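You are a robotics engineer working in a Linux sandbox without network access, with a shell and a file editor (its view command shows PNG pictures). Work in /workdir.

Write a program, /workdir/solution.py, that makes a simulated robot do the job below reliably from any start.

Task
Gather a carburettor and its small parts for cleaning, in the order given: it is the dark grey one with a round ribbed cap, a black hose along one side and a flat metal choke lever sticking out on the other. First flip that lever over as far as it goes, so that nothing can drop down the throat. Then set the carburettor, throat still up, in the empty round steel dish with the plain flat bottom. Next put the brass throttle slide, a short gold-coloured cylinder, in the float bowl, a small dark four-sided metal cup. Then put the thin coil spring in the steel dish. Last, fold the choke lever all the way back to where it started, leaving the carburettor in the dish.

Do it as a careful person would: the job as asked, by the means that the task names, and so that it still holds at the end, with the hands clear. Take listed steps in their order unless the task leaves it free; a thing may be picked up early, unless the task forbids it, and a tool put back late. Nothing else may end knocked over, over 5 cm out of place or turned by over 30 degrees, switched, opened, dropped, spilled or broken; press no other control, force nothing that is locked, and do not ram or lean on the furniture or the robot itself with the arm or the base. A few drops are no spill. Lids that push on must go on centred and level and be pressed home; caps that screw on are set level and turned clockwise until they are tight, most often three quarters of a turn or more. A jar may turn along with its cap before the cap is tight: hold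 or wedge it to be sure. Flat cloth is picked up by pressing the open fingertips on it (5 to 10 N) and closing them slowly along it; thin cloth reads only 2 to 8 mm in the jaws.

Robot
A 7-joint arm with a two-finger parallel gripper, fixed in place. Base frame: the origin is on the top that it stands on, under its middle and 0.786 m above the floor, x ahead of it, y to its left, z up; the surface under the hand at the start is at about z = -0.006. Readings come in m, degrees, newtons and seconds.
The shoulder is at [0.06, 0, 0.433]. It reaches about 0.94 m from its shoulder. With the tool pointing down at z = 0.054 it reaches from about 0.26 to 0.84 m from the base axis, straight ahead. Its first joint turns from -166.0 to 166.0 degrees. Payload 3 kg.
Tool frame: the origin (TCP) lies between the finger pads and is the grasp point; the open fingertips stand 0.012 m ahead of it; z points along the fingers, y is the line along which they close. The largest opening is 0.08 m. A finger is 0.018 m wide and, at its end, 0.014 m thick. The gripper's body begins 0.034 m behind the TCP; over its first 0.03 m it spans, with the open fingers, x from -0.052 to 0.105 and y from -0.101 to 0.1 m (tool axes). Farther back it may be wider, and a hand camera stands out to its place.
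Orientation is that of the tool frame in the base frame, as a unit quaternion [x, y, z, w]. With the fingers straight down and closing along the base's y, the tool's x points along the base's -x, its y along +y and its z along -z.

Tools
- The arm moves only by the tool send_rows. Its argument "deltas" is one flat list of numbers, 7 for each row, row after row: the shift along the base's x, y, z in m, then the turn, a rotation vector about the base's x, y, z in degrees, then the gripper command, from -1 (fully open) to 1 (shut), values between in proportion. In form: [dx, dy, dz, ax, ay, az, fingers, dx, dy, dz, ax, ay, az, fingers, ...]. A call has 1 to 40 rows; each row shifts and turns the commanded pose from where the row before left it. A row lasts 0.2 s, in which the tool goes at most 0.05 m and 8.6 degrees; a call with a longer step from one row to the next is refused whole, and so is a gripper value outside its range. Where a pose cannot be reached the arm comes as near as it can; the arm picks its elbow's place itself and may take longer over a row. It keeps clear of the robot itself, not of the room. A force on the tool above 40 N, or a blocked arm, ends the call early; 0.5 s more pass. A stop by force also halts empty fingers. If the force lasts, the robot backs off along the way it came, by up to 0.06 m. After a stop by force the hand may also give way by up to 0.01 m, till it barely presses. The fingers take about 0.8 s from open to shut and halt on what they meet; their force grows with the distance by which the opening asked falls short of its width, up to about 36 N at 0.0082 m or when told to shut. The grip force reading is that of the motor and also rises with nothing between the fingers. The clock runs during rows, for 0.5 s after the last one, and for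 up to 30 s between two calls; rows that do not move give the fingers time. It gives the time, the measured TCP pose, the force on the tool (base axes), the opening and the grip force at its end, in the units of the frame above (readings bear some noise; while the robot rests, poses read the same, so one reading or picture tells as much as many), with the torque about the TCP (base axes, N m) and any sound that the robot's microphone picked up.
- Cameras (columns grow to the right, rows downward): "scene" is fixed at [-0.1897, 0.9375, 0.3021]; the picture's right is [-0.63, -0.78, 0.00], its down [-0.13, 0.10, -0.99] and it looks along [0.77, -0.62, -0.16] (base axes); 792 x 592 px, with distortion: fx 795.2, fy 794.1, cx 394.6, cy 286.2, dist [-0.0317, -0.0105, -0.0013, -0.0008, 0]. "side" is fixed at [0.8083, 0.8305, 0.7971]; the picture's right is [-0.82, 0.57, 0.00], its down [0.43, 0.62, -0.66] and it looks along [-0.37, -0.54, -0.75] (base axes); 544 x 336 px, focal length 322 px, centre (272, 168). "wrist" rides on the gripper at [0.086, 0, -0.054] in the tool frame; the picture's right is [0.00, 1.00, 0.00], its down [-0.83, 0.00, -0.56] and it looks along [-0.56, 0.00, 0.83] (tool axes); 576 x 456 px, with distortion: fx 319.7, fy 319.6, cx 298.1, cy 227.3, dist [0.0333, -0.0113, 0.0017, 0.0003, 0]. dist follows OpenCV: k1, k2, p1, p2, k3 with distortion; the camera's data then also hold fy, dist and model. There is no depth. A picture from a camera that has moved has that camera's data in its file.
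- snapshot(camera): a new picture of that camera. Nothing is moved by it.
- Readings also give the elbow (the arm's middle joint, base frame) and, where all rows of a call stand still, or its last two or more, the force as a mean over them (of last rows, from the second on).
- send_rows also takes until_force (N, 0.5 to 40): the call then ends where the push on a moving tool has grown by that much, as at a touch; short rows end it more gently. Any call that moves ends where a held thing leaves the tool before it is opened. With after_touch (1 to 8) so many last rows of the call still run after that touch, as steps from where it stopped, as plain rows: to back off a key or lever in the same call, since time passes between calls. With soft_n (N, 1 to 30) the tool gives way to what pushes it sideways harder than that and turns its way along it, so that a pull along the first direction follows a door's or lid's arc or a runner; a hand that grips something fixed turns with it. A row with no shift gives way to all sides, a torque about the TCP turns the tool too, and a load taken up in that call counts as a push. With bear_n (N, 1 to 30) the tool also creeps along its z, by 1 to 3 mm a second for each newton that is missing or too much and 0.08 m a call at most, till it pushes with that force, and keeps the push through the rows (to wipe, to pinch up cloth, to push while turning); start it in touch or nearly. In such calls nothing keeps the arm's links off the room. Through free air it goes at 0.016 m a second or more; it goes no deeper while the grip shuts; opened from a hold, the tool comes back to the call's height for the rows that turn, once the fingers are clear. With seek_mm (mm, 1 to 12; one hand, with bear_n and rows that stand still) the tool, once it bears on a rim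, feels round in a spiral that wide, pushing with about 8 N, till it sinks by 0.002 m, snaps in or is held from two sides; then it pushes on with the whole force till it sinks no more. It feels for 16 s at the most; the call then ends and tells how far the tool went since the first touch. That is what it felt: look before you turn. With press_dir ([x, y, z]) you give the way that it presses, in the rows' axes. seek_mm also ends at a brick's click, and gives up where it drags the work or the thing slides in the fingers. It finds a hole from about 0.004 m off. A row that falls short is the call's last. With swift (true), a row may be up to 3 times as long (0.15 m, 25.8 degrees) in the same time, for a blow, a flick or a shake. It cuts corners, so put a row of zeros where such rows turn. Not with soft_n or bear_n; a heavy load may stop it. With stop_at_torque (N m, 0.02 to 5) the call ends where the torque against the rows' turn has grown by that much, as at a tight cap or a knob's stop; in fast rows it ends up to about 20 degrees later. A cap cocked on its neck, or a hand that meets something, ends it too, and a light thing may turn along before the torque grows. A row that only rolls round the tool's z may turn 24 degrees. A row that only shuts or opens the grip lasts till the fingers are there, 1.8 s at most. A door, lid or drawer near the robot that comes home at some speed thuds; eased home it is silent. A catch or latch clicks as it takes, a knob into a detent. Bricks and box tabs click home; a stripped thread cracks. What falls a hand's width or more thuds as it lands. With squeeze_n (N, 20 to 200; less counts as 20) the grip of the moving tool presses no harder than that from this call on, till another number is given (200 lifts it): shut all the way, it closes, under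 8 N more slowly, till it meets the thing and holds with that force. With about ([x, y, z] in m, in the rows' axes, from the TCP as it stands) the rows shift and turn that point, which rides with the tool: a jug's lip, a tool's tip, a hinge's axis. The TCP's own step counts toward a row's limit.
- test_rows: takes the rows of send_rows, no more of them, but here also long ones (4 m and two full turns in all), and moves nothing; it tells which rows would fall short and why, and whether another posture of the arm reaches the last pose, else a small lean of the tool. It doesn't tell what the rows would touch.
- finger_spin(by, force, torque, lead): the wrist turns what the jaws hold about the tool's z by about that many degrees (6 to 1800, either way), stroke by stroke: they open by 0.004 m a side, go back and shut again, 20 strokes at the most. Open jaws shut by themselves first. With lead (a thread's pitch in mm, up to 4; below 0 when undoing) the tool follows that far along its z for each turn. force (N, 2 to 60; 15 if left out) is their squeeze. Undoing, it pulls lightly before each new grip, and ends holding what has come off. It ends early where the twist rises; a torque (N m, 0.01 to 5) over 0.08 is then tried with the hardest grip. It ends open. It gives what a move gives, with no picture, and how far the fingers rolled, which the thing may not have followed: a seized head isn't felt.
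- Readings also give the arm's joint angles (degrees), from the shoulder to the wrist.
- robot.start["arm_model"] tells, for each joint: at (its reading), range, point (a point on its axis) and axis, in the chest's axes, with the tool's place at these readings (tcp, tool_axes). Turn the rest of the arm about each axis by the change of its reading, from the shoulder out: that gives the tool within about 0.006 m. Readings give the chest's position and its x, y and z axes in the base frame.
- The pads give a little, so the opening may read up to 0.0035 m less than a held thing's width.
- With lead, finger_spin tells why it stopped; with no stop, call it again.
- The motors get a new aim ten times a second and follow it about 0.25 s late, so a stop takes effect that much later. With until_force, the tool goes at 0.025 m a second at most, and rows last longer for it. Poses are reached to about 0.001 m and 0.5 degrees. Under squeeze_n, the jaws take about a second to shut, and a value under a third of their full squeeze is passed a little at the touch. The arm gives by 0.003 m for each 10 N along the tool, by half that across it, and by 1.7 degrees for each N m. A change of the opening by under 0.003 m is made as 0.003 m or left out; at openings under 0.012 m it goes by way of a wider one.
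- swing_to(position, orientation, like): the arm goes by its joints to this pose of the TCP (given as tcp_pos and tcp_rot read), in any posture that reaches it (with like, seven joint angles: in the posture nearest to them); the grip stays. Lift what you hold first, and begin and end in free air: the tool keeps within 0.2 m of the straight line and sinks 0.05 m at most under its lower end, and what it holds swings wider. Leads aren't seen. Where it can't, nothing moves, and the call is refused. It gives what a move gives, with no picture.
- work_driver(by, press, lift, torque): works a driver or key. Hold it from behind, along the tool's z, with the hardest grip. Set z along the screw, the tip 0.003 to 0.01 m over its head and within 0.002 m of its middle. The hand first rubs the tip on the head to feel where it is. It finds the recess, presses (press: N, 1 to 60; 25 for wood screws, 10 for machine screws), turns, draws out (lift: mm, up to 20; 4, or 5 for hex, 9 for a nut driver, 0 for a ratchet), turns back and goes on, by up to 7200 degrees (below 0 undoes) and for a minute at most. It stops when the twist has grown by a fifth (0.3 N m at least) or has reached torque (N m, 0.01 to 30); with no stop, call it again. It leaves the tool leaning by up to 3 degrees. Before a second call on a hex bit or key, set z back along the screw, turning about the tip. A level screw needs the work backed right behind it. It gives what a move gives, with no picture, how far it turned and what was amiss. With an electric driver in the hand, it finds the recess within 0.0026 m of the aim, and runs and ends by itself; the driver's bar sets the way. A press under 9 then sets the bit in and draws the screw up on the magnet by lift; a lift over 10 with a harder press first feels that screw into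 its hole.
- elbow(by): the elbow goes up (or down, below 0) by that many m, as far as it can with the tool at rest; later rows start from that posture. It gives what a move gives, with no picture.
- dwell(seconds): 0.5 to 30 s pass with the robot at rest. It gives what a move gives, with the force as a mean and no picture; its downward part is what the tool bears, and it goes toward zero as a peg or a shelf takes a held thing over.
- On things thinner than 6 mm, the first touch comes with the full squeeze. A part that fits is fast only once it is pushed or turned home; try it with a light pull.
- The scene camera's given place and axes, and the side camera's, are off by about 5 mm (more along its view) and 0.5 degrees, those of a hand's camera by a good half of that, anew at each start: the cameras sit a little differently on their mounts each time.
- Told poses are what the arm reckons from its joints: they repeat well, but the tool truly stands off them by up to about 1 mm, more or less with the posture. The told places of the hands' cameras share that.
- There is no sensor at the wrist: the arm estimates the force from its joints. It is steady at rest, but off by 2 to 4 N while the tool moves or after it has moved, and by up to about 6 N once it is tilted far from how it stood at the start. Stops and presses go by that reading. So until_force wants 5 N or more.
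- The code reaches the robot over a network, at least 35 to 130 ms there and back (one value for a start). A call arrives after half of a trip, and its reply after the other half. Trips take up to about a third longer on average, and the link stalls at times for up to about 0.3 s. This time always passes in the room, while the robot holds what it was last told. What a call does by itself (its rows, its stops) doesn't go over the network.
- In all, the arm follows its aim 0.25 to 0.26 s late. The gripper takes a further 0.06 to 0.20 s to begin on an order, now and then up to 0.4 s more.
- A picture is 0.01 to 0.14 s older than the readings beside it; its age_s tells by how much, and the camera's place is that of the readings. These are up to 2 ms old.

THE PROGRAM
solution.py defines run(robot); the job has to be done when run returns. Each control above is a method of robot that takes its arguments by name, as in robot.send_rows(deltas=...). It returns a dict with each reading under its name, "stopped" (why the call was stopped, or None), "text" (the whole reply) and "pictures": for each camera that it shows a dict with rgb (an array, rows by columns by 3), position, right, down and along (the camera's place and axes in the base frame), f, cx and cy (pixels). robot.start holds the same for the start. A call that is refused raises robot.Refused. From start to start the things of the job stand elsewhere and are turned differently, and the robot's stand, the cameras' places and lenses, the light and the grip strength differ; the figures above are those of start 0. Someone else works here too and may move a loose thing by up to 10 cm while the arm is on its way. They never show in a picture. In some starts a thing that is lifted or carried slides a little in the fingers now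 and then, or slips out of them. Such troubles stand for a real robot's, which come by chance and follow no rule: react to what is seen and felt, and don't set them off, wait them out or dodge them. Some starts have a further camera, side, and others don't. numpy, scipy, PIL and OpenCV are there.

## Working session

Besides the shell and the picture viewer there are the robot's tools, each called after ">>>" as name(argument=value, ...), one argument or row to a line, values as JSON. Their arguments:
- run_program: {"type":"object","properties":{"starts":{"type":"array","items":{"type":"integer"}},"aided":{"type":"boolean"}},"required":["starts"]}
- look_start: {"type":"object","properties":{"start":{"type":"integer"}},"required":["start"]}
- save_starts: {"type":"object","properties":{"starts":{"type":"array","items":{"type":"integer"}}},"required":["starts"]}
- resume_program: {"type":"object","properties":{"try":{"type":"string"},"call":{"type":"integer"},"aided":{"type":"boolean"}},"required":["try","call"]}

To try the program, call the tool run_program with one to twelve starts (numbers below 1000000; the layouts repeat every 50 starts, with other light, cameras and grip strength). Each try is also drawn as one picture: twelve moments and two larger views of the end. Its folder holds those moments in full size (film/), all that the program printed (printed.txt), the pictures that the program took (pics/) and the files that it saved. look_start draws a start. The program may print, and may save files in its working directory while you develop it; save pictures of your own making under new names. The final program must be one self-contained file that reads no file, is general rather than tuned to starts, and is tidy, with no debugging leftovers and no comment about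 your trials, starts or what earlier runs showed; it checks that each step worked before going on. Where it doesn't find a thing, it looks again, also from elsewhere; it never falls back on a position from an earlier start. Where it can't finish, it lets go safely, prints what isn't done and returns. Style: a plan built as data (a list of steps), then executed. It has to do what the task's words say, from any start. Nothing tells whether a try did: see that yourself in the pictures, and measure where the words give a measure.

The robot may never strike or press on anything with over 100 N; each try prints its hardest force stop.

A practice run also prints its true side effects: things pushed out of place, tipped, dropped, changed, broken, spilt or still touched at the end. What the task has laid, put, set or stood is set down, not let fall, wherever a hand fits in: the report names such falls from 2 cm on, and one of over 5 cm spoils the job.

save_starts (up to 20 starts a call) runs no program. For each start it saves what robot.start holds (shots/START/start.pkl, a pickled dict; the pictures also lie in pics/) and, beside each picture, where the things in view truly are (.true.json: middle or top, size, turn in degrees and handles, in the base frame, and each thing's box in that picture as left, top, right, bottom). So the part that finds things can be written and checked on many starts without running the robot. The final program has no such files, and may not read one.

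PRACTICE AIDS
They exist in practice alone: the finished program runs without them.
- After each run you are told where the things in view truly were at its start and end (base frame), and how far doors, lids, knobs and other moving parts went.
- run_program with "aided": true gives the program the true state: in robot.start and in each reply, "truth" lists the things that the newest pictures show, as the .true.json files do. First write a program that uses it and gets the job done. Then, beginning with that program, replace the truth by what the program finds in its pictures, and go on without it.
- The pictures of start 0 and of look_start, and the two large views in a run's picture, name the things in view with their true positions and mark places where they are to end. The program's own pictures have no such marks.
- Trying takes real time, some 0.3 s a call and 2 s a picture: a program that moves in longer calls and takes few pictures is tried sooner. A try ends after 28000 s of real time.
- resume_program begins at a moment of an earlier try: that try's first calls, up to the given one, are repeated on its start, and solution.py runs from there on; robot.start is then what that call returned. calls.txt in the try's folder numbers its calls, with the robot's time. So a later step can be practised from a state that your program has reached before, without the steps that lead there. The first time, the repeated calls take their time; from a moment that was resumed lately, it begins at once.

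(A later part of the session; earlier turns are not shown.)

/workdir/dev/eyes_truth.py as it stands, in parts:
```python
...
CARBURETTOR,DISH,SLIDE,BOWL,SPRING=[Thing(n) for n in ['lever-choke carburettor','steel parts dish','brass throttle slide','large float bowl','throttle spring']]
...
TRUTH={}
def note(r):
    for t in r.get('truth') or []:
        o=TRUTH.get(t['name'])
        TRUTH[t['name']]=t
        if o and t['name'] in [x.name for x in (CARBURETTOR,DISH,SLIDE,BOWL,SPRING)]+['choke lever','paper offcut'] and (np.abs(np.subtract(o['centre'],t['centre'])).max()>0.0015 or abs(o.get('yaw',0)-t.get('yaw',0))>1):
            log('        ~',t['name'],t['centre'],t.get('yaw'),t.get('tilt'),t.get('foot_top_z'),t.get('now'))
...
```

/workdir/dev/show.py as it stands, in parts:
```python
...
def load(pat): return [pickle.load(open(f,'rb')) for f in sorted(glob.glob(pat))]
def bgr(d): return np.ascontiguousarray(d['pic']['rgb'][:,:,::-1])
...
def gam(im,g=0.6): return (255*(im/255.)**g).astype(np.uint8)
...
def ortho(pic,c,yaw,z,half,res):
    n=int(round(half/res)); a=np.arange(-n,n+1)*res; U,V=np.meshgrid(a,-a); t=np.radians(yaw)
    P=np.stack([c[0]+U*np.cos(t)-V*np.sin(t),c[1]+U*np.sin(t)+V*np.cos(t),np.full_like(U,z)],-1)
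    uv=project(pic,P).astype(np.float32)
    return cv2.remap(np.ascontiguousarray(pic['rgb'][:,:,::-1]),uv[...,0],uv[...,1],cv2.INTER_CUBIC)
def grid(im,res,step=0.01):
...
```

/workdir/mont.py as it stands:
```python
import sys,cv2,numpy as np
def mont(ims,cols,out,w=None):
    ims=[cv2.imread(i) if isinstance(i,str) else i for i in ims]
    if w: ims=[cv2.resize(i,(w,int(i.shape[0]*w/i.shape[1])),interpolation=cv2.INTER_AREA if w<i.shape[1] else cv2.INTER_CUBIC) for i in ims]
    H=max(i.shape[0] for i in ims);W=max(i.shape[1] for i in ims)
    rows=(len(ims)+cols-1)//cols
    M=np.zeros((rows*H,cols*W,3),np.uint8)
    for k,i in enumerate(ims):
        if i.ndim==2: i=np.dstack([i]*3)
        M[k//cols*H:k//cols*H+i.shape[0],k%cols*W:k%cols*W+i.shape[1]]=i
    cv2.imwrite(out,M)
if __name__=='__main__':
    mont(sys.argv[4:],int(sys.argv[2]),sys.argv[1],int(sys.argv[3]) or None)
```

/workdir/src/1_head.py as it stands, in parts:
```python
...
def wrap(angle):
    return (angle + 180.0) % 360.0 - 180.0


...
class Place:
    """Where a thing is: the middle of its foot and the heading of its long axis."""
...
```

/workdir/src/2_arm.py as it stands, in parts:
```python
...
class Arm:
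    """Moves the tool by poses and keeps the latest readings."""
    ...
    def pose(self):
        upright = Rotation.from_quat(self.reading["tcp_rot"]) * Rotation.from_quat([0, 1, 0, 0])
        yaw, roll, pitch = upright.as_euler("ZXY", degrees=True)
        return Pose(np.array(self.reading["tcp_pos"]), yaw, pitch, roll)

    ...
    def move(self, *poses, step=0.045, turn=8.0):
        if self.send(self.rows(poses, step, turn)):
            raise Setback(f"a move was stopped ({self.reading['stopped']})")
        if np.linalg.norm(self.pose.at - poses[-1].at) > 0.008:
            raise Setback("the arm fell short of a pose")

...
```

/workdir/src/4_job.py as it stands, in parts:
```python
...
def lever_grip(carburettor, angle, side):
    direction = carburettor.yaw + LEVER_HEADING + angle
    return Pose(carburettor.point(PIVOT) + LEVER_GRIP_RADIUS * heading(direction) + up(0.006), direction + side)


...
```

>>> run_program(
  starts=[5,32,11,20],
  aided=true,
)

```text
start 5: the program ran to its end; ended at 158 s after 150 calls; force stops 0; side effects: none; picture: runs/008_start5/film.png
truly, at the start (base frame, m): choke lever middle [0.374, 0.361, 0.049], turned to 0.0 degrees (shut 0.0, open 50.0); lever-choke carburettor middle [0.354, 0.396, 0.028], turned 88.0 degrees; steel parts dish middle [0.418, 0.12, 0.013], turned -7.0 degrees; brass throttle slide middle [0.224, 0.387, 0.001], turned 179.0 degrees; large float bowl middle [0.454, 0.757, 0.004], turned -38.0 degrees; throttle spring middle [0.31, 0.545, -0.002], turned -139.0 degrees; choke plate middle [0.348, 0.4, 0.049], turned to 0.0 degrees (shut 0.0, open 85.0); idle screw middle [0.387, 0.425, 0.032], turned to 0.0 degrees (shut 0.0, open 720.0); ribbed carburettor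 cap middle [0.41, 0.396, 0.024], turned 88.0 degrees; paper offcut middle [0.11, 0.451, 0.016], its own corners [[0.146, 0.402, 0.008], [0.118, 0.499, -0.008], [0.094, 0.488, 0.012], [0.083, 0.412, 0.05]], 100% lying open; white wrapping paper middle [0.053, 0.331, 0.012], its own corners [[0.118, 0.261, -0.008], [0.145, 0.386, -0.001], [0.01, 0.414, 0.034], [-0.026, 0.258, -0.001]], 100% lying open; clutch pulley middle [0.057, 0.416, 0.014], turned 88.0 degrees; wire brush middle [0.253, 0.0, 0.012], turned 91.0 degrees; variator ramp plate middle [-0.084, 0.343, -0.001], turned 96.0 degrees
truly, at the end (base frame, m): choke lever middle [0.439, 0.075, 0.063], turned to 0.0 degrees (shut 0.0, open 50.0); lever-choke carburettor middle [0.421, 0.111, 0.042], turned 84.0 degrees; steel parts dish middle [0.418, 0.12, 0.013], turned -7.0 degrees; brass throttle slide middle [0.454, 0.757, 0.005], turned 53.0 degrees; large float bowl middle [0.454, 0.757, 0.004], turned -38.0 degrees; choke plate middle [0.415, 0.116, 0.063], turned to 0.0 degrees (shut 0.0, open 85.0); idle screw middle [0.455, 0.138, 0.046], turned to 0.0 degrees (shut 0.0, open 720.0); ribbed carburettor cap middle [0.477, 0.108, 0.038], turned 84.0 degrees; wire brush middle [0.253, 0.0, 0.012], turned 91.0 degrees; small cleaning brush middle [0.186, -0.037, 0.001], turned 96.0 degrees; white wrapping paper middle [0.053, 0.331, 0.012], its own corners [[0.118, 0.261, -0.008], [0.145, 0.386, -0.001], [0.01, 0.414, 0.034], [-0.026, 0.258, -0.001]], 100% lying open
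truly, parts that move: choke lever turns from 0 (shut) to 50 (open) degrees: 0 at the start, 0 to 50 on the way, 0 at the end; choke plate turns from 0 (shut) to 85 (open) degrees: 0 at the start, 0 to 85 on the way, 0 at the end; idle screw turns from 0 (shut) to 720 (open) degrees: 0 at the start, 0 to 0 on the way, 0 at the end; slide in the throat slides from 0 (shut) to 1 (open) mm: 0 at the start, 0 to 0 on the way, 0 at the end

start 32: the program ran to its end; ended at 132 s after 218 calls; force stops 0; side effects: none; picture: runs/008_start32/film.png
truly, at the start (base frame, m): choke lever middle [0.282, 0.394, 0.05], turned to 0.0 degrees (shut 0.0, open 50.0); lever-choke carburettor middle [0.256, 0.426, 0.028], turned 97.0 degrees; steel parts dish middle [0.477, 0.06, 0.013], turned -162.0 degrees; brass throttle slide middle [0.283, 0.642, 0.001], turned 90.0 degrees; large float bowl middle [0.368, 0.627, 0.004], turned -156.0 degrees; throttle spring middle [0.232, 0.804, -0.002], turned 11.0 degrees; paper offcut middle [0.007, 0.441, 0.016], its own corners [[0.05, 0.398, 0.009], [0.007, 0.489, -0.008], [-0.015, 0.474, 0.012], [-0.014, 0.398, 0.05]], 100% lying open; clutch pulley middle [-0.04, 0.398, 0.014], turned 97.0 degrees; white wrapping paper middle [-0.03, 0.313, 0.012], its own corners [[0.046, 0.254, -0.008], [0.052, 0.382, -0.001], [-0.087, 0.388, 0.034], [-0.096, 0.228, -0.001]], 100% lying open; choke plate middle [0.25, 0.429, 0.049], turned to 0.0 degrees (shut 0.0, open 85.0); variator ramp plate middle [-0.167, 0.303, -0.001], turned 105.0 degrees; idle screw middle [0.284, 0.46, 0.032], turned to 0.0 degrees (shut 0.0, open 720.0); steel pulley bush middle [-0.223, 0.33, 0.012], turned 97.0 degrees; black roller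 weight middle [-0.2, 0.254, -0.001], turned 177.0 degrees; ribbed carburettor cap middle [0.312, 0.435, 0.024], turned 97.0 degrees; clear plastic wrapper middle [-0.26, 0.244, 0.011], its own corners [[-0.2, 0.189, -0.002], [-0.217, 0.303, -0.007], [-0.356, 0.276, 0.0], [-0.307, 0.189, 0.017]], 100% lying open
truly, at the end (base frame, m): choke lever middle [0.525, 0.029, 0.064], turned to 50.0 degrees (shut 0.0, open 50.0); lever-choke carburettor middle [0.48, 0.052, 0.042], turned 102.0 degrees; steel parts dish middle [0.477, 0.06, 0.013], turned -162.0 degrees; brass throttle slide middle [0.368, 0.626, 0.004], turned -156.0 degrees; large float bowl middle [0.368, 0.627, 0.004], turned -156.0 degrees; throttle spring middle [0.232, 0.804, -0.002], turned 11.0 degrees; long paper towel middle [-0.008, 0.919, -0.006], its own corners [[0.095, 0.855, -0.007], [0.096, 0.955, -0.007], [-0.105, 0.94, -0.005], [-0.024, 0.853, -0.005]], 100% lying open; flat paper towel middle [-0.05, 0.862, -0.007], its own corners [[0.038, 0.775, -0.007], [0.044, 0.961, -0.007], [-0.127, 0.931, 0.001], [-0.148, 0.777, -0.007]], 100% lying open; crumpled tissue middle [-0.085, 0.859, 0.001]; creased paper towel middle [-0.023, 0.981, -0.006], its own corners [[0.044, 0.933, -0.007], [0.006, 1.041, -0.007], [-0.109, 1.021, -0.007], [-0.089, 0.942, -0.007]], 100% lying open; paper offcut middle [0.007, 0.441, 0.016], its own corners [[0.05, 0.398, 0.009], [0.007, 0.489, -0.008], [-0.015, 0.474, 0.012], [-0.014, 0.398, 0.05]], 100% lying open
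truly, parts that move: choke lever turns from 0 (shut) to 50 (open) degrees: 0 at the start, 0 to 50 on the way, 50 at the end; choke plate turns from 0 (shut) to 85 (open) degrees: 0 at the start, 0 to 85 on the way, 85 at the end; idle screw turns from 0 (shut) to 720 (open) degrees: 0 at the start, 0 to 0 on the way, 0 at the end; slide in the throat slides from 0 (shut) to 1 (open) mm: 0 at the start, 0 to 0 on the way, 0 at the end
put the spring in the steel dish: the arm can't reach the spring
put the spring in the steel dish: the arm can't reach the spring
put the spring in the steel dish: the arm can't reach the spring
Not done: put the spring in the steel dish; fold the choke lever back

start 11: the program ran to its end; ended at 166 s after 150 calls; force stops 1, the hardest at 40 N; side effects: throttle spring was let fall 4 cm into its place; picture: runs/008_start11/film.png
truly, at the start (base frame, m): choke lever middle [0.376, 0.364, 0.048], turned to 0.0 degrees (shut 0.0, open 50.0); lever-choke carburettor middle [0.357, 0.4, 0.027], turned 86.0 degrees; steel parts dish middle [0.4, -0.015, 0.012], turned 6.0 degrees; brass throttle slide middle [0.289, 0.529, -0.001], turned 118.0 degrees; large float bowl middle [0.362, 0.785, 0.003], turned -156.0 degrees; throttle spring middle [0.24, 0.577, -0.004], turned -79.0 degrees; paper offcut middle [0.114, 0.46, 0.015], its own corners [[0.148, 0.41, 0.007], [0.123, 0.507, -0.009], [0.099, 0.497, 0.011], [0.085, 0.422, 0.048]], 100% lying open; clutch pulley middle [0.06, 0.426, 0.012], turned 86.0 degrees; white wrapping paper middle [0.055, 0.34, 0.011], its own corners [[0.118, 0.269, -0.009], [0.147, 0.394, -0.003], [0.012, 0.425, 0.032], [-0.026, 0.269, -0.003]], 100% lying open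; choke plate middle [0.35, 0.404, 0.048], turned to 0.0 degrees (shut 0.0, open 85.0); variator ramp plate middle [-0.082, 0.356, -0.002], turned 94.0 degrees; steel pulley bush middle [-0.132, 0.392, 0.011], turned 86.0 degrees; idle screw middle [0.39, 0.428, 0.031], turned to 0.0 degrees (shut 0.0, open 720.0); black roller weight middle [-0.124, 0.314, -0.003], turned 166.0 degrees; ribbed carburettor cap middle [0.413, 0.398, 0.023], turned 86.0 degrees; variator pulley middle [-0.209, 0.4, 0.004], turned 98.0 degrees
truly, at the end (base frame, m): choke lever middle [0.423, -0.055, 0.062], turned to 0.0 degrees (shut 0.0, open 50.0); lever-choke carburettor middle [0.405, -0.018, 0.041], turned 84.0 degrees; steel parts dish middle [0.4, -0.015, 0.012], turned 5.0 degrees; brass throttle slide middle [0.361, 0.785, 0.002], turned -126.0 degrees; large float bowl middle [0.362, 0.785, 0.003], turned -156.0 degrees; throttle spring middle [0.412, 0.033, 0.01], turned 166.0 degrees; choke plate middle [0.399, -0.014, 0.062], turned to 0.0 degrees (shut 0.0, open 85.0); idle screw middle [0.439, 0.008, 0.045], turned to 0.0 degrees (shut 0.0, open 720.0); ribbed carburettor cap middle [0.461, -0.022, 0.037], turned 84.0 degrees; wire brush middle [0.247, 0.006, 0.011], turned 89.0 degrees; small cleaning brush middle [0.18, -0.03, -0.001], turned 94.0 degrees
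truly, parts that move: choke lever turns from 0 (shut) to 50 (open) degrees: 0 at the start, 0 to 48.4 on the way, 0 at the end; choke plate turns from 0 (shut) to 85 (open) degrees: 0 at the start, 0 to 82.4 on the way, 0 at the end; idle screw turns from 0 (shut) to 720 (open) degrees: 0 at the start, 0 to 0 on the way, 0 at the end; slide in the throat slides from 0 (shut) to 1 (open) mm: 0 at the start, 0 to 0 on the way, 0 at the end; parts scale tare button slides from 0 (shut) to 2 (open) mm: -0 at the start, -0 to -0 on the way, -0 at the end

start 20: the program ran to its end; ended at 142 s after 142 calls; force stops 0; side effects: throttle spring was let fall 4 cm into its place; picture: runs/008_start20/film.png
truly, at the start (base frame, m): choke lever middle [0.415, 0.367, 0.052], turned to 0.0 degrees (shut 0.0, open 50.0); lever-choke carburettor middle [0.407, 0.327, 0.03], turned -133.0 degrees; steel parts dish middle [0.512, 0.452, 0.015], turned 54.0 degrees; brass throttle slide middle [0.423, 0.021, 0.003], turned -175.0 degrees; large float bowl middle [0.33, 0.276, 0.006], turned -31.0 degrees; throttle spring middle [0.303, 0.038, 0.0], turned 54.0 degrees; choke plate middle [0.409, 0.319, 0.051], turned to 0.0 degrees (shut 0.0, open 85.0); paper offcut middle [0.555, 0.125, 0.018], its own corners [[0.561, 0.186, 0.011], [0.518, 0.095, -0.005], [0.544, 0.087, 0.014], [0.602, 0.137, 0.052]], 100% lying open; clutch pulley middle [0.619, 0.117, 0.016], turned -133.0 degrees; white wrapping paper middle [0.677, 0.18, 0.014], its own corners [[0.674, 0.275, -0.005], [0.572, 0.198, 0.001], [0.656, 0.088, 0.036], [0.785, 0.183, 0.001]], 100% lying open; idle screw middle [0.363, 0.327, 0.034], turned to 0.0 degrees (shut 0.0, open 720.0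); ribbed carburettor cap middle [0.365, 0.364, 0.026], turned -133.0 degrees; variator ramp plate middle [0.773, 0.08, 0.001], turned -125.0 degrees; steel pulley bush middle [0.788, 0.02, 0.014], turned -133.0 degrees; black roller weight middle [0.831, 0.086, 0.001], turned -53.0 degrees
truly, at the end (base frame, m): choke lever middle [0.528, 0.499, 0.066], turned to 0.0 degrees (shut 0.0, open 50.0); lever-choke carburettor middle [0.516, 0.46, 0.044], turned -139.0 degrees; steel parts dish middle [0.512, 0.452, 0.015], turned 54.0 degrees; brass throttle slide middle [0.33, 0.276, 0.006], turned 149.0 degrees; large float bowl middle [0.33, 0.276, 0.006], turned -31.0 degrees; throttle spring middle [0.496, 0.432, 0.014], turned 110.0 degrees; choke plate middle [0.517, 0.452, 0.065], turned to 0.0 degrees (shut 0.0, open 85.0); idle screw middle [0.473, 0.464, 0.048], turned to 0.0 degrees (shut 0.0, open 720.0); ribbed carburettor cap middle [0.478, 0.501, 0.04], turned -139.0 degrees; wire brush middle [0.743, 0.56, 0.015], turned -130.0 degrees; paper offcut middle [0.555, 0.125, 0.018], its own corners [[0.561, 0.186, 0.011], [0.518, 0.095, -0.005], [0.544, 0.087, 0.014], [0.602, 0.137, 0.052]], 100% lying open; white wrapping paper middle [0.677, 0.18, 0.014], its own corners [[0.674, 0.275, -0.005], [0.572, 0.198, 0.001], [0.656, 0.088, 0.036], [0.785, 0.183, 0.001]], 100% lying open; clutch pulley middle [0.619, 0.117, 0.016], turned -133.0 degrees; small cleaning brush middle [0.817, 0.545, 0.003], turned -125.0 degrees
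truly, parts that move: choke lever turns from 0 (shut) to 50 (open) degrees: 0 at the start, 0 to 50 on the way, 0 at the end; choke plate turns from 0 (shut) to 85 (open) degrees: 0 at the start, 0 to 85 on the way, 0 at the end; idle screw turns from 0 (shut) to 720 (open) degrees: 0 at the start, 0 to 0 on the way, 0 at the end; slide in the throat slides from 0 (shut) to 1 (open) mm: 0 at the start, 0 to 0 on the way, 0 at the end
```

```bash
cd /workdir && echo 11; sed -n '17,30p' runs/008_start11/log.txt | cut -c1-170; echo ...; grep -n "spring" runs/008_start11/log.txt | head -1; awk '/throttle spring/{f=1} f' runs/008_start11/log.txt | cut -c1-190 | head -40; echo 20;  awk '/throttle spring/{f=1} f' runs/008_start20/log.txt | cut -c1-170 | head -16; echo 32; grep unreach runs/008_start32/log.txt | cut -c1-330 | sed -n '1,8p'
```

```text
11
t34.7 n7  [0.5228, 0.1892, 0.2495] ypr 22 0 -0 F[-1.2, 0.2, -0.2] o0.08 q7 -30.0  
t36.9 n5  [0.6629, 0.3561, 0.2497] ypr 31 0 -0 F[-1.7, -0.7, 0.5] o0.08 q7 -23.2  
t39.2 n7  [0.4776, 0.5614, 0.2507] ypr 53 -0 -0 F[-0.2, -0.6, 0.8] o0.08 q7 -21.0  
t41.5 n7  [0.2247, 0.68, 0.2498] ypr 77 0 0 F[-0.4, 0.1, 0.7] o0.08 q7 -19.1  
t44.3 n9  [0.3353, 0.3692, 0.1688] ypr 53 0 0 F[-0.4, -0.1, 0.0] o0.08 q7 -35.0  
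t46.2 n2  [0.3712, 0.3554, 0.1439] ypr 68 -0 0 F[-1.4, -0.9, 0.0] o0.0238 q7 -55.8  
t47.3 n2  [0.3714, 0.3537, 0.0817] ypr 68 0 -0 F[-1.3, -0.3, 0.8] o0.0238 q7 -63.1  
t49.1 n6 feel [0.3723, 0.3544, 0.0544] ypr 68 -0 0 F[-0.9, -1.2, 0.3] o0.0238 q7 -66.7  
t50.4 n1  [0.3723, 0.3543, 0.0545] ypr 68 -0 0 F[-0.5, -1.2, 0.3] o0.0068 q7 -66.7  
t54.0 n15  [0.4028, 0.3594, 0.0543] ypr 128 0 0 F[-1.6, -0.4, 0.5] o0.0066 q7 -120.2  
        ~ choke lever [0.396, 0.368, 0.048] None None None 48.4
        ~ lever-choke carburettor [0.356, 0.399, 0.027] 92.0 90 [-0.009, 0.063] None
t55.1 n1  [0.4028, 0.3593, 0.0542] ypr 128 0 0 F[-1.8, -0.9, 0.4] o0.0236 q7 -120.2  
t56.3 n3  [0.4017, 0.3594, 0.1443] ypr 128 0 0 F[-1.1, -0.7, -0.1] o0.0236 q7 -111.4  
...
86:        ~ throttle spring [0.239, 0.577, 0.026] -79.0 3 [0.021, 0.032] None
        ~ throttle spring [0.239, 0.577, 0.026] -79.0 3 [0.021, 0.032] None
t141.2 n22  [0.4128, 0.0332, 0.1379] ypr 2 0 -0 F[-1.3, 0.0, 1.1] o0.0096 q7 -40.7  
        ~ throttle spring [0.398, 0.033, 0.117] -177.0 32 [0.096, 0.137] None
t142.3 n1  [0.4142, 0.0341, 0.1071] ypr 2 -0 0 F[-1.1, 0.0, 0.1] o0.0096 q7 -51.8  
        ~ throttle spring [0.399, 0.034, 0.086] -178.0 32 [0.066, 0.107] None
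t144.6 n12 feel [0.4129, 0.0326, 0.0747] ypr 2 0 0 F[-1.3, -0.7, 0.3] o0.0096 q7 -61.4 stopped in row 8: the force on the tool changed by as much a 
        ~ throttle spring [0.398, 0.033, 0.054] -178.0 32 [0.033, 0.074] None
t145.7 n1  [0.4128, 0.0326, 0.0747] ypr 2 0 0 F[-0.7, -0.6, -0.2] o0.0155 q7 -61.4  
        ~ throttle spring [0.412, 0.032, 0.01] 166.0 162 [0.003, 0.017] None
t147.4 n5  [0.4128, 0.033, 0.1647] ypr 2 0 0 F[-1.7, 0.0, -0.2] o0.0156 q7 -29.0  
t148.9 n2  [0.3664, -0.0204, 0.1825] ypr -4 0 0 F[0.0, 1.2, 0.6] o0.08 q7 -24.5  
t153.1 n16  [0.4493, -0.063, 0.1584] ypr 122 0 -0 F[-1.4, -0.6, 0.7] o0.0246 q7 -150.7  
t154.3 n2  [0.4488, -0.0629, 0.0963] ypr 122 0 -0 F[-1.4, -0.8, 0.4] o0.0246 q7 -164.4  
t156.2 n6 feel [0.4494, -0.0628, 0.0681] ypr 122 0 -0 F[-0.6, -0.1, 1.9] o0.0246 q7 -167.1  
t157.2 n1  [0.4495, -0.0629, 0.0683] ypr 122 0 -0 F[-0.5, -0.1, 2.0] o0.0066 q7 -167.1  
t160.8 n15  [0.4175, -0.0648, 0.0685] ypr 64 -0 -0 F[-2.9, 0.6, 0.1] o0.0067 q7 -131.2  
        ~ choke lever [0.423, -0.055, 0.062] None None None -0.0
        ~ lever-choke carburettor [0.405, -0.018, 0.041] 84.0 90 [0.005, 0.077] None
t161.8 n1  [0.4185, -0.065, 0.0683] ypr 64 -0 -0 F[-0.6, 0.4, 0.2] o0.0237 q7 -130.9  
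t163.1 n3  [0.4172, -0.0649, 0.1577] ypr 64 -0 0 F[-1.1, -0.7, -0.3] o0.0237 q7 -100.7  
t165.7 n9  [0.368, -0.0165, 0.1832] ypr -3 -0 0 F[-1.2, -1.2, 0.1] o0.08 q7 -22.8  
20
        ~ throttle spring [0.302, 0.038, 0.029] 53.0 0 [0.024, 0.035] None
t119.4 n16  [0.4696, 0.4246, 0.1401] ypr 141 0 0 F[-0.4, 0.3, 0.4] o0.0095 q7 -129.3  
        ~ throttle spring [0.482, 0.415, 0.118] 140.0 32 [0.098, 0.139] None
t120.5 n1  [0.4715, 0.4237, 0.1111] ypr 141 -0 -0 F[-0.5, 0.8, 0.8] o0.0095 q7 -131.7  
        ~ throttle spring [0.484, 0.414, 0.089] 141.0 32 [0.069, 0.11] None
t122.9 n13 feel [0.4701, 0.4241, 0.0755] ypr 141 -0 -0 F[-0.2, 0.9, 1.0] o0.0095 q7 -132.8 stopped in row 9: the force on the tool changed by as much a 
        ~ throttle spring [0.482, 0.414, 0.054] 140.0 32 [0.034, 0.074] None
t123.9 n1  [0.4698, 0.424, 0.0756] ypr 141 -0 0 F[-0.9, 0.8, 1.3] o0.0152 q7 -132.2  
        ~ choke lever [0.51, 0.511, 0.066] None None None 50.0
        ~ lever-choke carburettor [0.52, 0.462, 0.044] -130.0 90 [0.008, 0.08] None
        ~ throttle spring [0.501, 0.433, 0.014] 104.0 18 [0.007, 0.02] None
t125.5 n5  [0.4707, 0.4235, 0.1662] ypr 141 0 0 F[-0.8, 0.5, -1.1] o0.0156 q7 -127.9  
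t128.6 n12  [0.4927, 0.4357, 0.1853] ypr 45 -0 -0 F[-0.7, 0.6, 1.3] o0.0802 q7 -35.8  
t130.3 n5  [0.5116, 0.5223, 0.1608] ypr 83 0 -0 F[-0.3, 0.5, 0.9] o0.0236 q7 -62.9  
t131.3 n2  [0.5113, 0.5218, 0.0986] ypr 83 -0 0 F[-1.5, 0.6, 1.1] o0.0236 q7 -63.7  
t133.1 n6 feel [0.5112, 0.5214, 0.0709] ypr 83 -0 0 F[-0.7, -1.2, 1.2] o0.0236 q7 -63.5  
32
   unreachable [0.181 0.263 0.25 ] 0 0.0 0.0 0.5156 would fall short: row 1, 2 (row 1: the arm would meet the robot's body; short by 0.094 m and 19.0 degrees; another posture of the arm reaches the last pose)
   unreachable [0.194 0.291 0.25 ] 0 0.0 0.0 0.4858 would fall short: row 1, 2 (row 1: the arm would meet the robot's body; short by 0.083 m and 16.0 degrees; another posture of the arm reaches the last pose)
   unreachable [0.206 0.318 0.25 ] 0 0.0 0.0 0.4559 would fall short: row 1, 2 (row 1: the arm would meet the robot's body; short by 0.067 m and 12.0 degrees; another posture of the arm reaches the last pose)
   unreachable [-0.067  0.261  0.25 ] 0 0.0 0.0 0.5156 would fall short: row 1, 2, 3, 4 (row 1: the arm would meet the robot's body; short by 0.094 m and 19.0 degrees; another posture of the arm reaches the last pose)
   unreachable [-0.08   0.288  0.25 ] 0 0.0 0.0 0.4858 would fall short: row 1, 2, 3, 4 (row 1: the arm would meet the robot's body; short by 0.083 m and 16.0 degrees; another posture of the arm reaches the last pose)
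   unreachable [-0.093  0.315  0.25 ] 0 0.0 0.0 0.4559 would fall short: row 1, 2, 3, 4, 5 (row 1: the arm would meet the robot's body; short by 0.046 m and 9.0 degrees; another posture of the arm reaches the last pose)
   unreachable [0.209 0.799 0.007] 142 32 0 0.0131 would fall short: row 1, 2, 3 (row 1: the arm is stretched; short by 0.007 m and 18.0 degrees; another posture of the arm reaches the last pose)
   unreachable [0.209 0.799 0.007] 132 32 0 0.0048 would fall short: row 1, 2, 3, 4 (row 1: the arm is stretched; short by 0.007 m and 16.0 degrees; another posture of the arm reaches the last pose)
```

```bash
cd /workdir && sed -n '50,66p' runs/008_start11/calls.txt | cut -c1-160; grep -n "40 N\|stopped" runs/008_start11/log.txt | cut -c1-200; python3 - <<'E'
import sys; sys.path.insert(0,'dev')
from show import *
def L(f):
    d=pickle.load(open(f,'rb')); d['pic']['rgb']=cv2.imdecode(d['pic']['png'],1); return d
fs=sorted(glob.glob('runs/008_start11/s*.pkl')); print([f.split('/')[-1][1:-4] for f in fs])
ds=[L(f) for f in fs]
mont([gam(bgr(d),0.7) for d in ds[-7:-1]],3,'v/a.png')
E
```

```text
50 41.6 s snapshot
51 41.8 s test_rows
52 44.3 s send_rows
53 44.5 s snapshot
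54 44.6 s test_rows
55 46.2 s send_rows
56 46.3 s snapshot
57 47.3 s send_rows
58 49.1 s send_rows
59 50.4 s send_rows
60 54.0 s send_rows
61 55.1 s send_rows
62 56.3 s send_rows
63 56.5 s test_rows
64 59.2 s send_rows
65 59.3 s snapshot
66 59.5 s test_rows
36:t71.6 n13 feel [0.3483, 0.4019, 0.0625] ypr 92 -0 0 F[-0.6, -1.3, 1.3] o0.0459 q7 -79.5 stopped in row 12: the force on the tool changed by as much  
49:t84.5 n7 feel [0.394, -0.02, 0.0771] ypr 92 -0 -0 F[-2.3, 1.4, -4.0] o0.031 q7 -164.4 stopped in row 6: the force on the tool passed its limit at  
61:t106.2 n15 feel [0.2843, 0.5379, 0.0059] ypr 118 30 0 F[-1.4, -0.9, 0.9] o0.0291 q7 -52.0 stopped in row 15: the force on the tool changed by as much  
81:t133.1 n12 feel [0.2348, 0.6, 0.0058] ypr 101 32 -0 F[-1.5, -1.6, 2.7] o0.0227 q7 -27.1 stopped in row 11: the force on the tool changed by as much  
91:t144.6 n12 feel [0.4129, 0.0326, 0.0747] ypr 2 0 0 F[-1.3, -0.7, 0.3] o0.0096 q7 -61.4 stopped in row 8: the force on the tool changed by as much a 
['000_pan', '001_pan', '002_pan', '003_pan', '004_calib', '005_calib', '006_calib', '007_survey', '008_survey', '009_survey', '010_survey', '011_survey', '012_survey', '013_survey', '014_find_carburettor', '015_confirm_carburettor', '016_find_carburettor', '017_find_dish', '018_find_carburettor', '019_confirm_carburettor', '020_confirm_dish', '021_find_carburettor', '022_find_bowl', '023_find_slide', '024_confirm_slide', '025_confirm_bowl', '026_find_bowl', '027_find_spring', '028_confirm_spring', '029_confirm_dish', '030_confirm_carburettor', '031_look', '032_look', '033_find_carburettor', '034_confirm_carburettor', '035_find_carburettor']
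```

View /workdir/v/a.png

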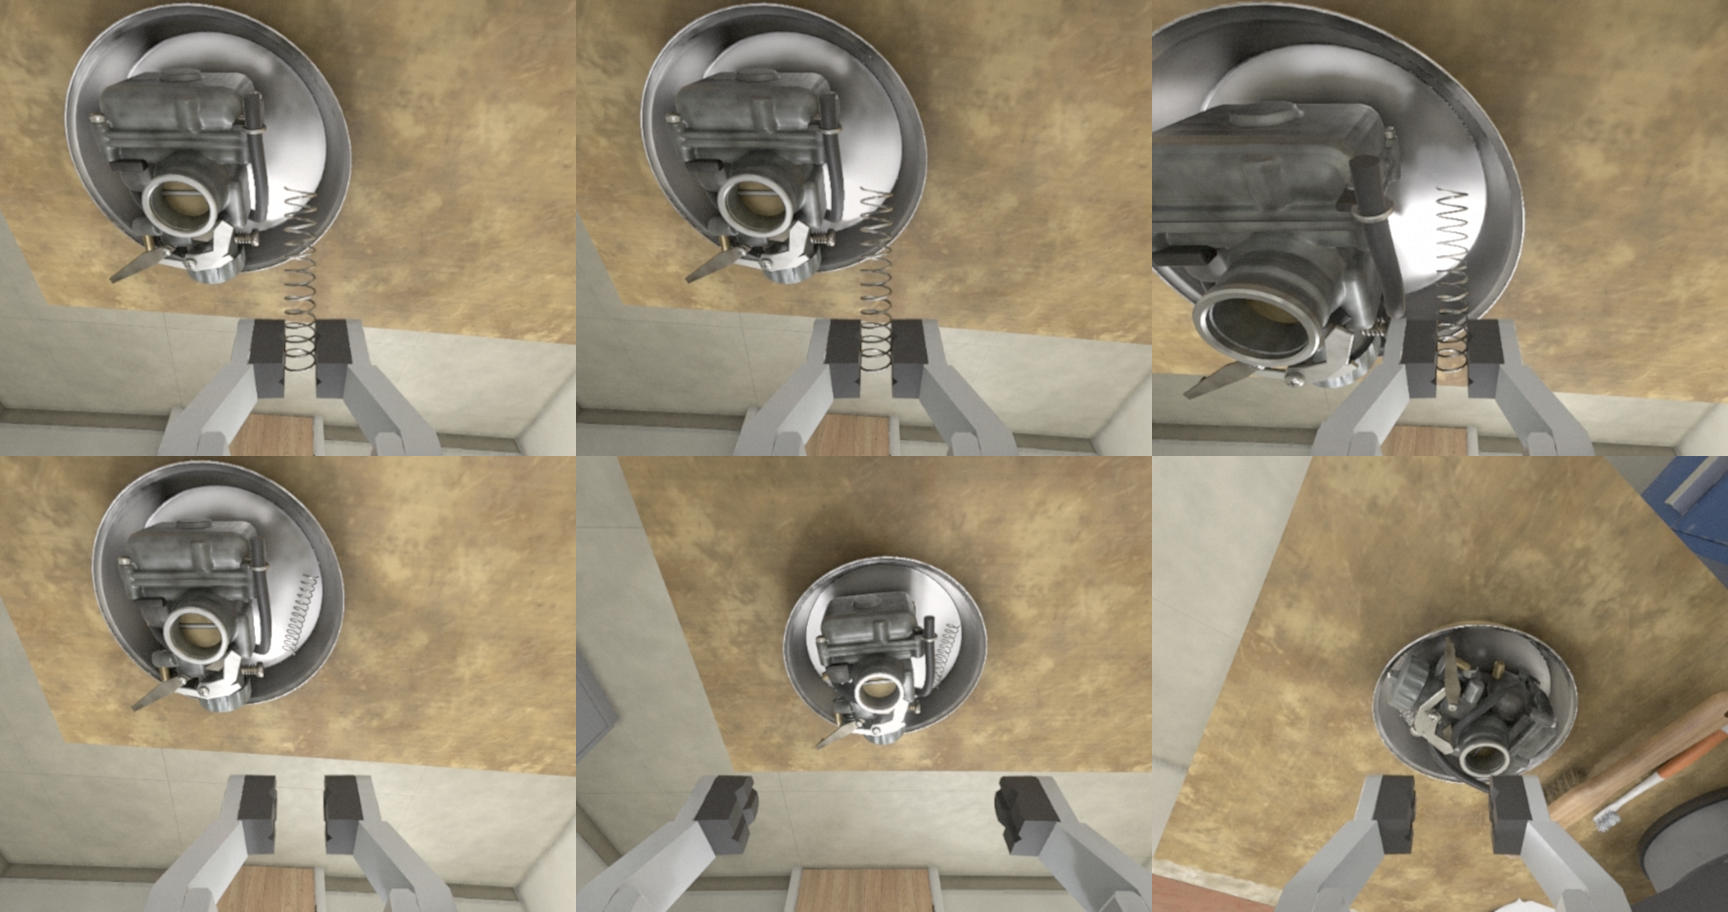

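```bash
cd /workdir && sed -n '42,52p' runs/008_start11/log.txt | cut -c1-170; python3 - <<'E'
import sys; sys.path.insert(0,'dev')
from show import *
ds=load('runs/003_start0/*.pkl')[:15]
ims=[]
for i,d in enumerate(ds):
    print(i,np.round(d['pic']['along'],2),end=' ')
d=min(ds,key=lambda d:d['pic']['along'][2]); print(d.keys())
T=d['T'] if 'T' in d else d['truth']
t=T['lever-choke carburettor'] if isinstance(T,dict) else [x for x in T if x['name']=='lever-choke carburettor'][0]
for h in (0.055,0.03):
    ims.append(grid(gam(ortho(d['pic'],t['centre'],t['yaw']-90,t['foot_top_z'][0]+h,0.08,0.0002)),0.0002))
mont(ims,2,'v/a.png')
E
cat src/1_head.py src/2_arm.py dev/eyes_truth.py src/4_job.py > solution.py; cat >> solution.py <<'E'
def run(robot):
    robot.start.setdefault('arm_model',{'point':[[0.06,0,0],[0.06,0,0]]})
    arm=Arm(robot); arm.width=0
    note(robot.snapshot(camera='wrist'))
    t=TRUTH[CARBURETTOR.name]; c=Place(np.array(t['centre'][:2]+[t['foot_top_z'][0]]),t['yaw']-90)
    side=0 if abs(wrap(lever_grip(c,0,0).yaw-arm.pose.yaw))<20 else 180
    out=[]
    for a in [10,20,30,40,45,50,54,58,62,66,70,76,60,40,20,10,0,-10]:
        a0=wrap(arm.pose.yaw-lever_grip(c,0,side).yaw)
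        arm.move(*[lever_grip(c,x,side) for x in np.linspace(a0,a,int(abs(a-a0)/4)+2)[1:]])
        note(robot.snapshot(camera='wrist'))
        out.append((a,TRUTH['choke lever']['now'],TRUTH[CARBURETTOR.name]['yaw'],arm.reading['torque'][2]))
    print(out)
E
```

```text
t79.4 n17  [0.3937, -0.0121, 0.1196] ypr 91 0 0 F[-1.2, 1.1, -5.0] o0.031 q7 -148.6  
        ~ choke lever [0.44, -0.047, 0.105] None None None 48.4
        ~ lever-choke carburettor [0.401, -0.015, 0.083] 91.0 90 [0.047, 0.12] None
t80.4 n1  [0.394, -0.0117, 0.1193] ypr 93 -0 0 F[-0.7, 0.2, -4.5] o0.031 q7 -150.2  
t82.8 n9 feel [0.3947, -0.0199, 0.0841] ypr 92 -0 -0 F[-0.7, 0.0, -4.4] o0.031 q7 -162.5  
        ~ choke lever [0.441, -0.054, 0.069] None None None 48.4
        ~ lever-choke carburettor [0.402, -0.023, 0.048] 92.0 90 [0.012, 0.084] None
t84.5 n7 feel [0.394, -0.02, 0.0771] ypr 92 -0 -0 F[-2.3, 1.4, -4.0] o0.031 q7 -164.4 stopped in row 6: the force on the tool passed its limit at  
        ~ choke lever [0.441, -0.054, 0.062] None None None 48.4
        ~ lever-choke carburettor [0.401, -0.023, 0.041] 92.0 90 [0.005, 0.077] None
t85.5 n1  [0.394, -0.02, 0.0771] ypr 92 -0 -0 F[-0.1, -0.3, 1.1] o0.046 q7 -164.4  
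0 [ 0.  0. -1.] 1 [ 0.  0. -1.] 2 [ 0.28  0.18 -0.94] 3 [ 0.48  0.3  -0.83] 4 [ 0.5  -0.26 -0.83] 5 [ 0.21 -0.52 -0.83] 6 [ 0.47  0.3  -0.83] 7 [-0.02  0.56 -0.83] 8 [-0.5   0.26 -0.83] 9 [-0.47 -0.3  -0.83] 10 [-0.73 -0.46 -0.51] 11 [-0.46  0.73 -0.51] 12 [ 0.72  0.46 -0.51] 13 [ 0.46 -0.73 -0.51] 14 [ 0.47  0.3  -0.83] dict_keys(['pic', 'T', 'tcp', 'rot', 'opening'])
```

View /workdir/v/a.png

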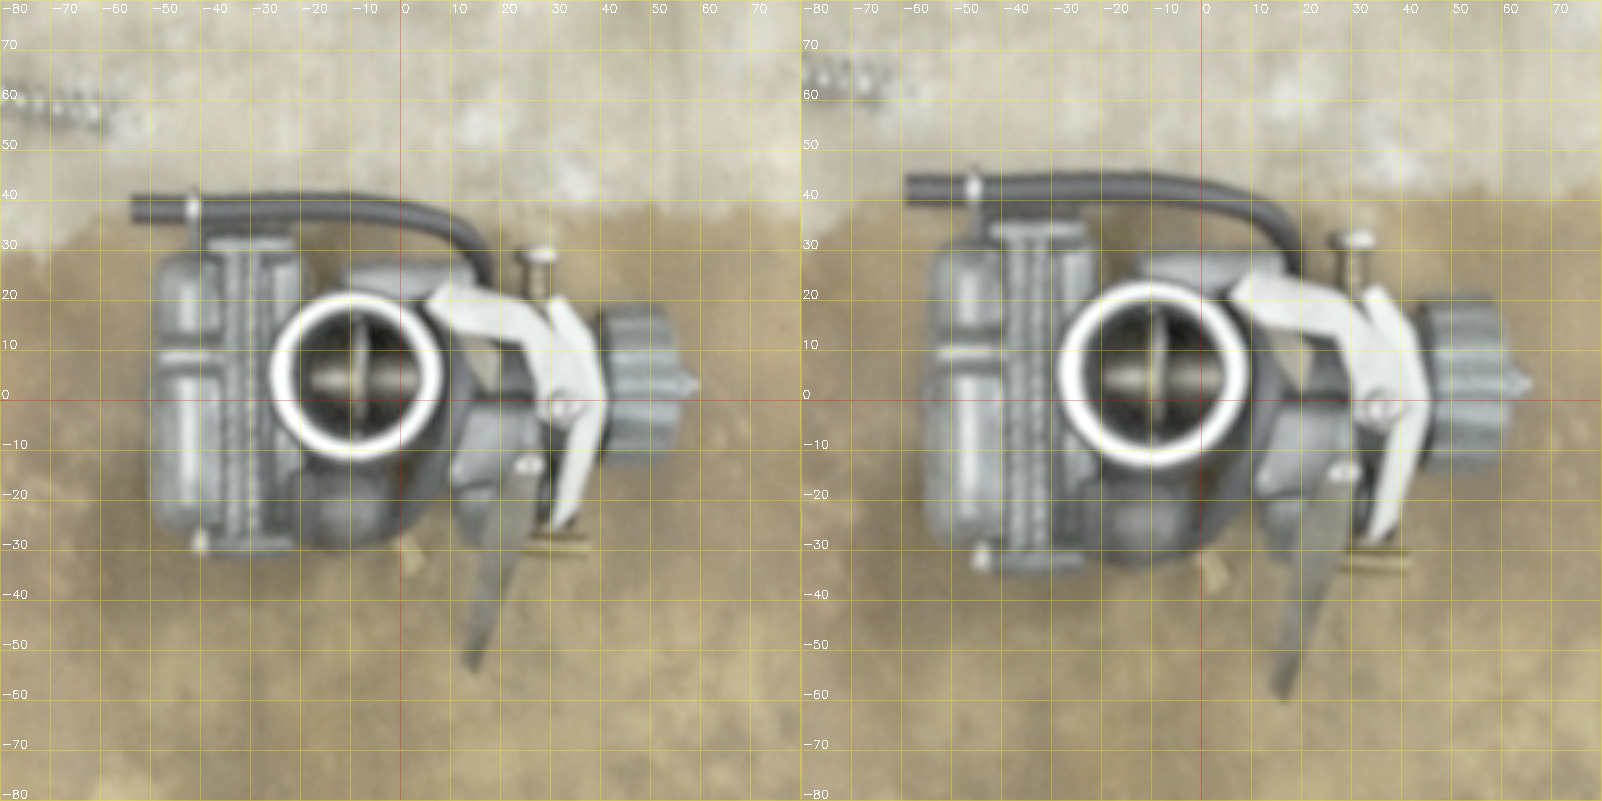

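>>> resume_program(
  try="008_start11",
  call=59,
  aided=true,
)

```text
start 11: the program ran to its end; ended at 76 s after 37 calls; force stops 0; side effects: choke lever is still touched; picture: runs/009_start11/film.png
truly, at the start (base frame, m): choke lever middle [0.376, 0.364, 0.048], turned to 0.0 degrees (shut 0.0, open 50.0); lever-choke carburettor middle [0.357, 0.4, 0.027], turned 86.0 degrees; steel parts dish middle [0.4, -0.015, 0.012], turned 6.0 degrees; brass throttle slide middle [0.289, 0.529, -0.001], turned 118.0 degrees; large float bowl middle [0.362, 0.785, 0.003], turned -156.0 degrees; throttle spring middle [0.24, 0.577, -0.004], turned -79.0 degrees; paper offcut middle [0.114, 0.46, 0.015], its own corners [[0.148, 0.41, 0.007], [0.123, 0.507, -0.009], [0.099, 0.497, 0.011], [0.085, 0.422, 0.048]], 100% lying open; clutch pulley middle [0.06, 0.426, 0.012], turned 86.0 degrees; white wrapping paper middle [0.055, 0.34, 0.011], its own corners [[0.118, 0.269, -0.009], [0.147, 0.394, -0.003], [0.012, 0.425, 0.032], [-0.026, 0.269, -0.003]], 100% lying open; choke plate middle [0.35, 0.404, 0.048], turned to 0.0 degrees (shut 0.0, open 85.0); variator ramp plate middle [-0.082, 0.356, -0.002], turned 94.0 degrees; steel pulley bush middle [-0.132, 0.392, 0.011], turned 86.0 degrees; idle screw middle [0.39, 0.428, 0.031], turned to 0.0 degrees (shut 0.0, open 720.0); black roller weight middle [-0.124, 0.314, -0.003], turned 166.0 degrees; ribbed carburettor cap middle [0.413, 0.398, 0.023], turned 86.0 degrees; variator pulley middle [-0.209, 0.4, 0.004], turned 98.0 degrees
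truly, at the end (base frame, m): choke lever middle [0.371, 0.367, 0.048], turned to -0.0 degrees (shut 0.0, open 50.0); lever-choke carburettor middle [0.359, 0.406, 0.027], turned 75.0 degrees; steel parts dish middle [0.4, -0.015, 0.012], turned 6.0 degrees; brass throttle slide middle [0.289, 0.529, -0.001], turned 118.0 degrees; large float bowl middle [0.362, 0.785, 0.003], turned -156.0 degrees; throttle spring middle [0.24, 0.577, -0.004], turned -79.0 degrees; ribbed carburettor cap middle [0.414, 0.394, 0.023], turned 75.0 degrees; idle screw middle [0.397, 0.427, 0.031], turned to 0.0 degrees (shut 0.0, open 720.0); paper offcut middle [0.114, 0.46, 0.015], its own corners [[0.148, 0.41, 0.007], [0.123, 0.507, -0.009], [0.099, 0.497, 0.011], [0.085, 0.422, 0.048]], 100% lying open; white wrapping paper middle [0.055, 0.34, 0.011], its own corners [[0.118, 0.269, -0.009], [0.147, 0.394, -0.003], [0.012, 0.425, 0.032], [-0.026, 0.269, -0.003]], 100% lying open; clutch pulley middle [0.06, 0.426, 0.012], turned 86.0 degrees; wire brush middle [0.247, 0.006, 0.011], turned 89.0 degrees; small cleaning brush middle [0.18, -0.03, -0.001], turned 94.0 degrees
truly, parts that move: choke lever turns from 0 (shut) to 50 (open) degrees: 0 at the start, 0 to 50 on the way, -0 at the end; choke plate turns from 0 (shut) to 85 (open) degrees: 0 at the start, 0 to 0.1 on the way, 0.1 at the end; idle screw turns from 0 (shut) to 720 (open) degrees: 0 at the start, 0 to 0 on the way, 0 at the end
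[(10, 3.1, 87.0, 0.19), (20, 11.1, 90.0, 0.05), (30, 20.2, 90.0, 0.15), (40, 27.8, 92.0, 0.0), (45, 30.9, 94.0, 0.09), (50, 35.4, 94.0, 0.12), (54, 38.6, 95.0, 0.02), (58, 42.4, 95.0, 0.02), (62, 45.6, 96.0, 0.11), (66, 50.0, 96.0, -0.01), (70, 50.0, 100.0, 0.05), (76, 50.0, 105.0, 0.07), (60, 43.8, 100.0, -0.03), (40, 26.0, 99.0, 0.06), (20, 7.4, 98.0, 0.06), (10, -0.0, 96.0, 0.15), (0, -0.0, 87.0, 0.24), (-10, -0.0, 75.0, -0.07)]
```

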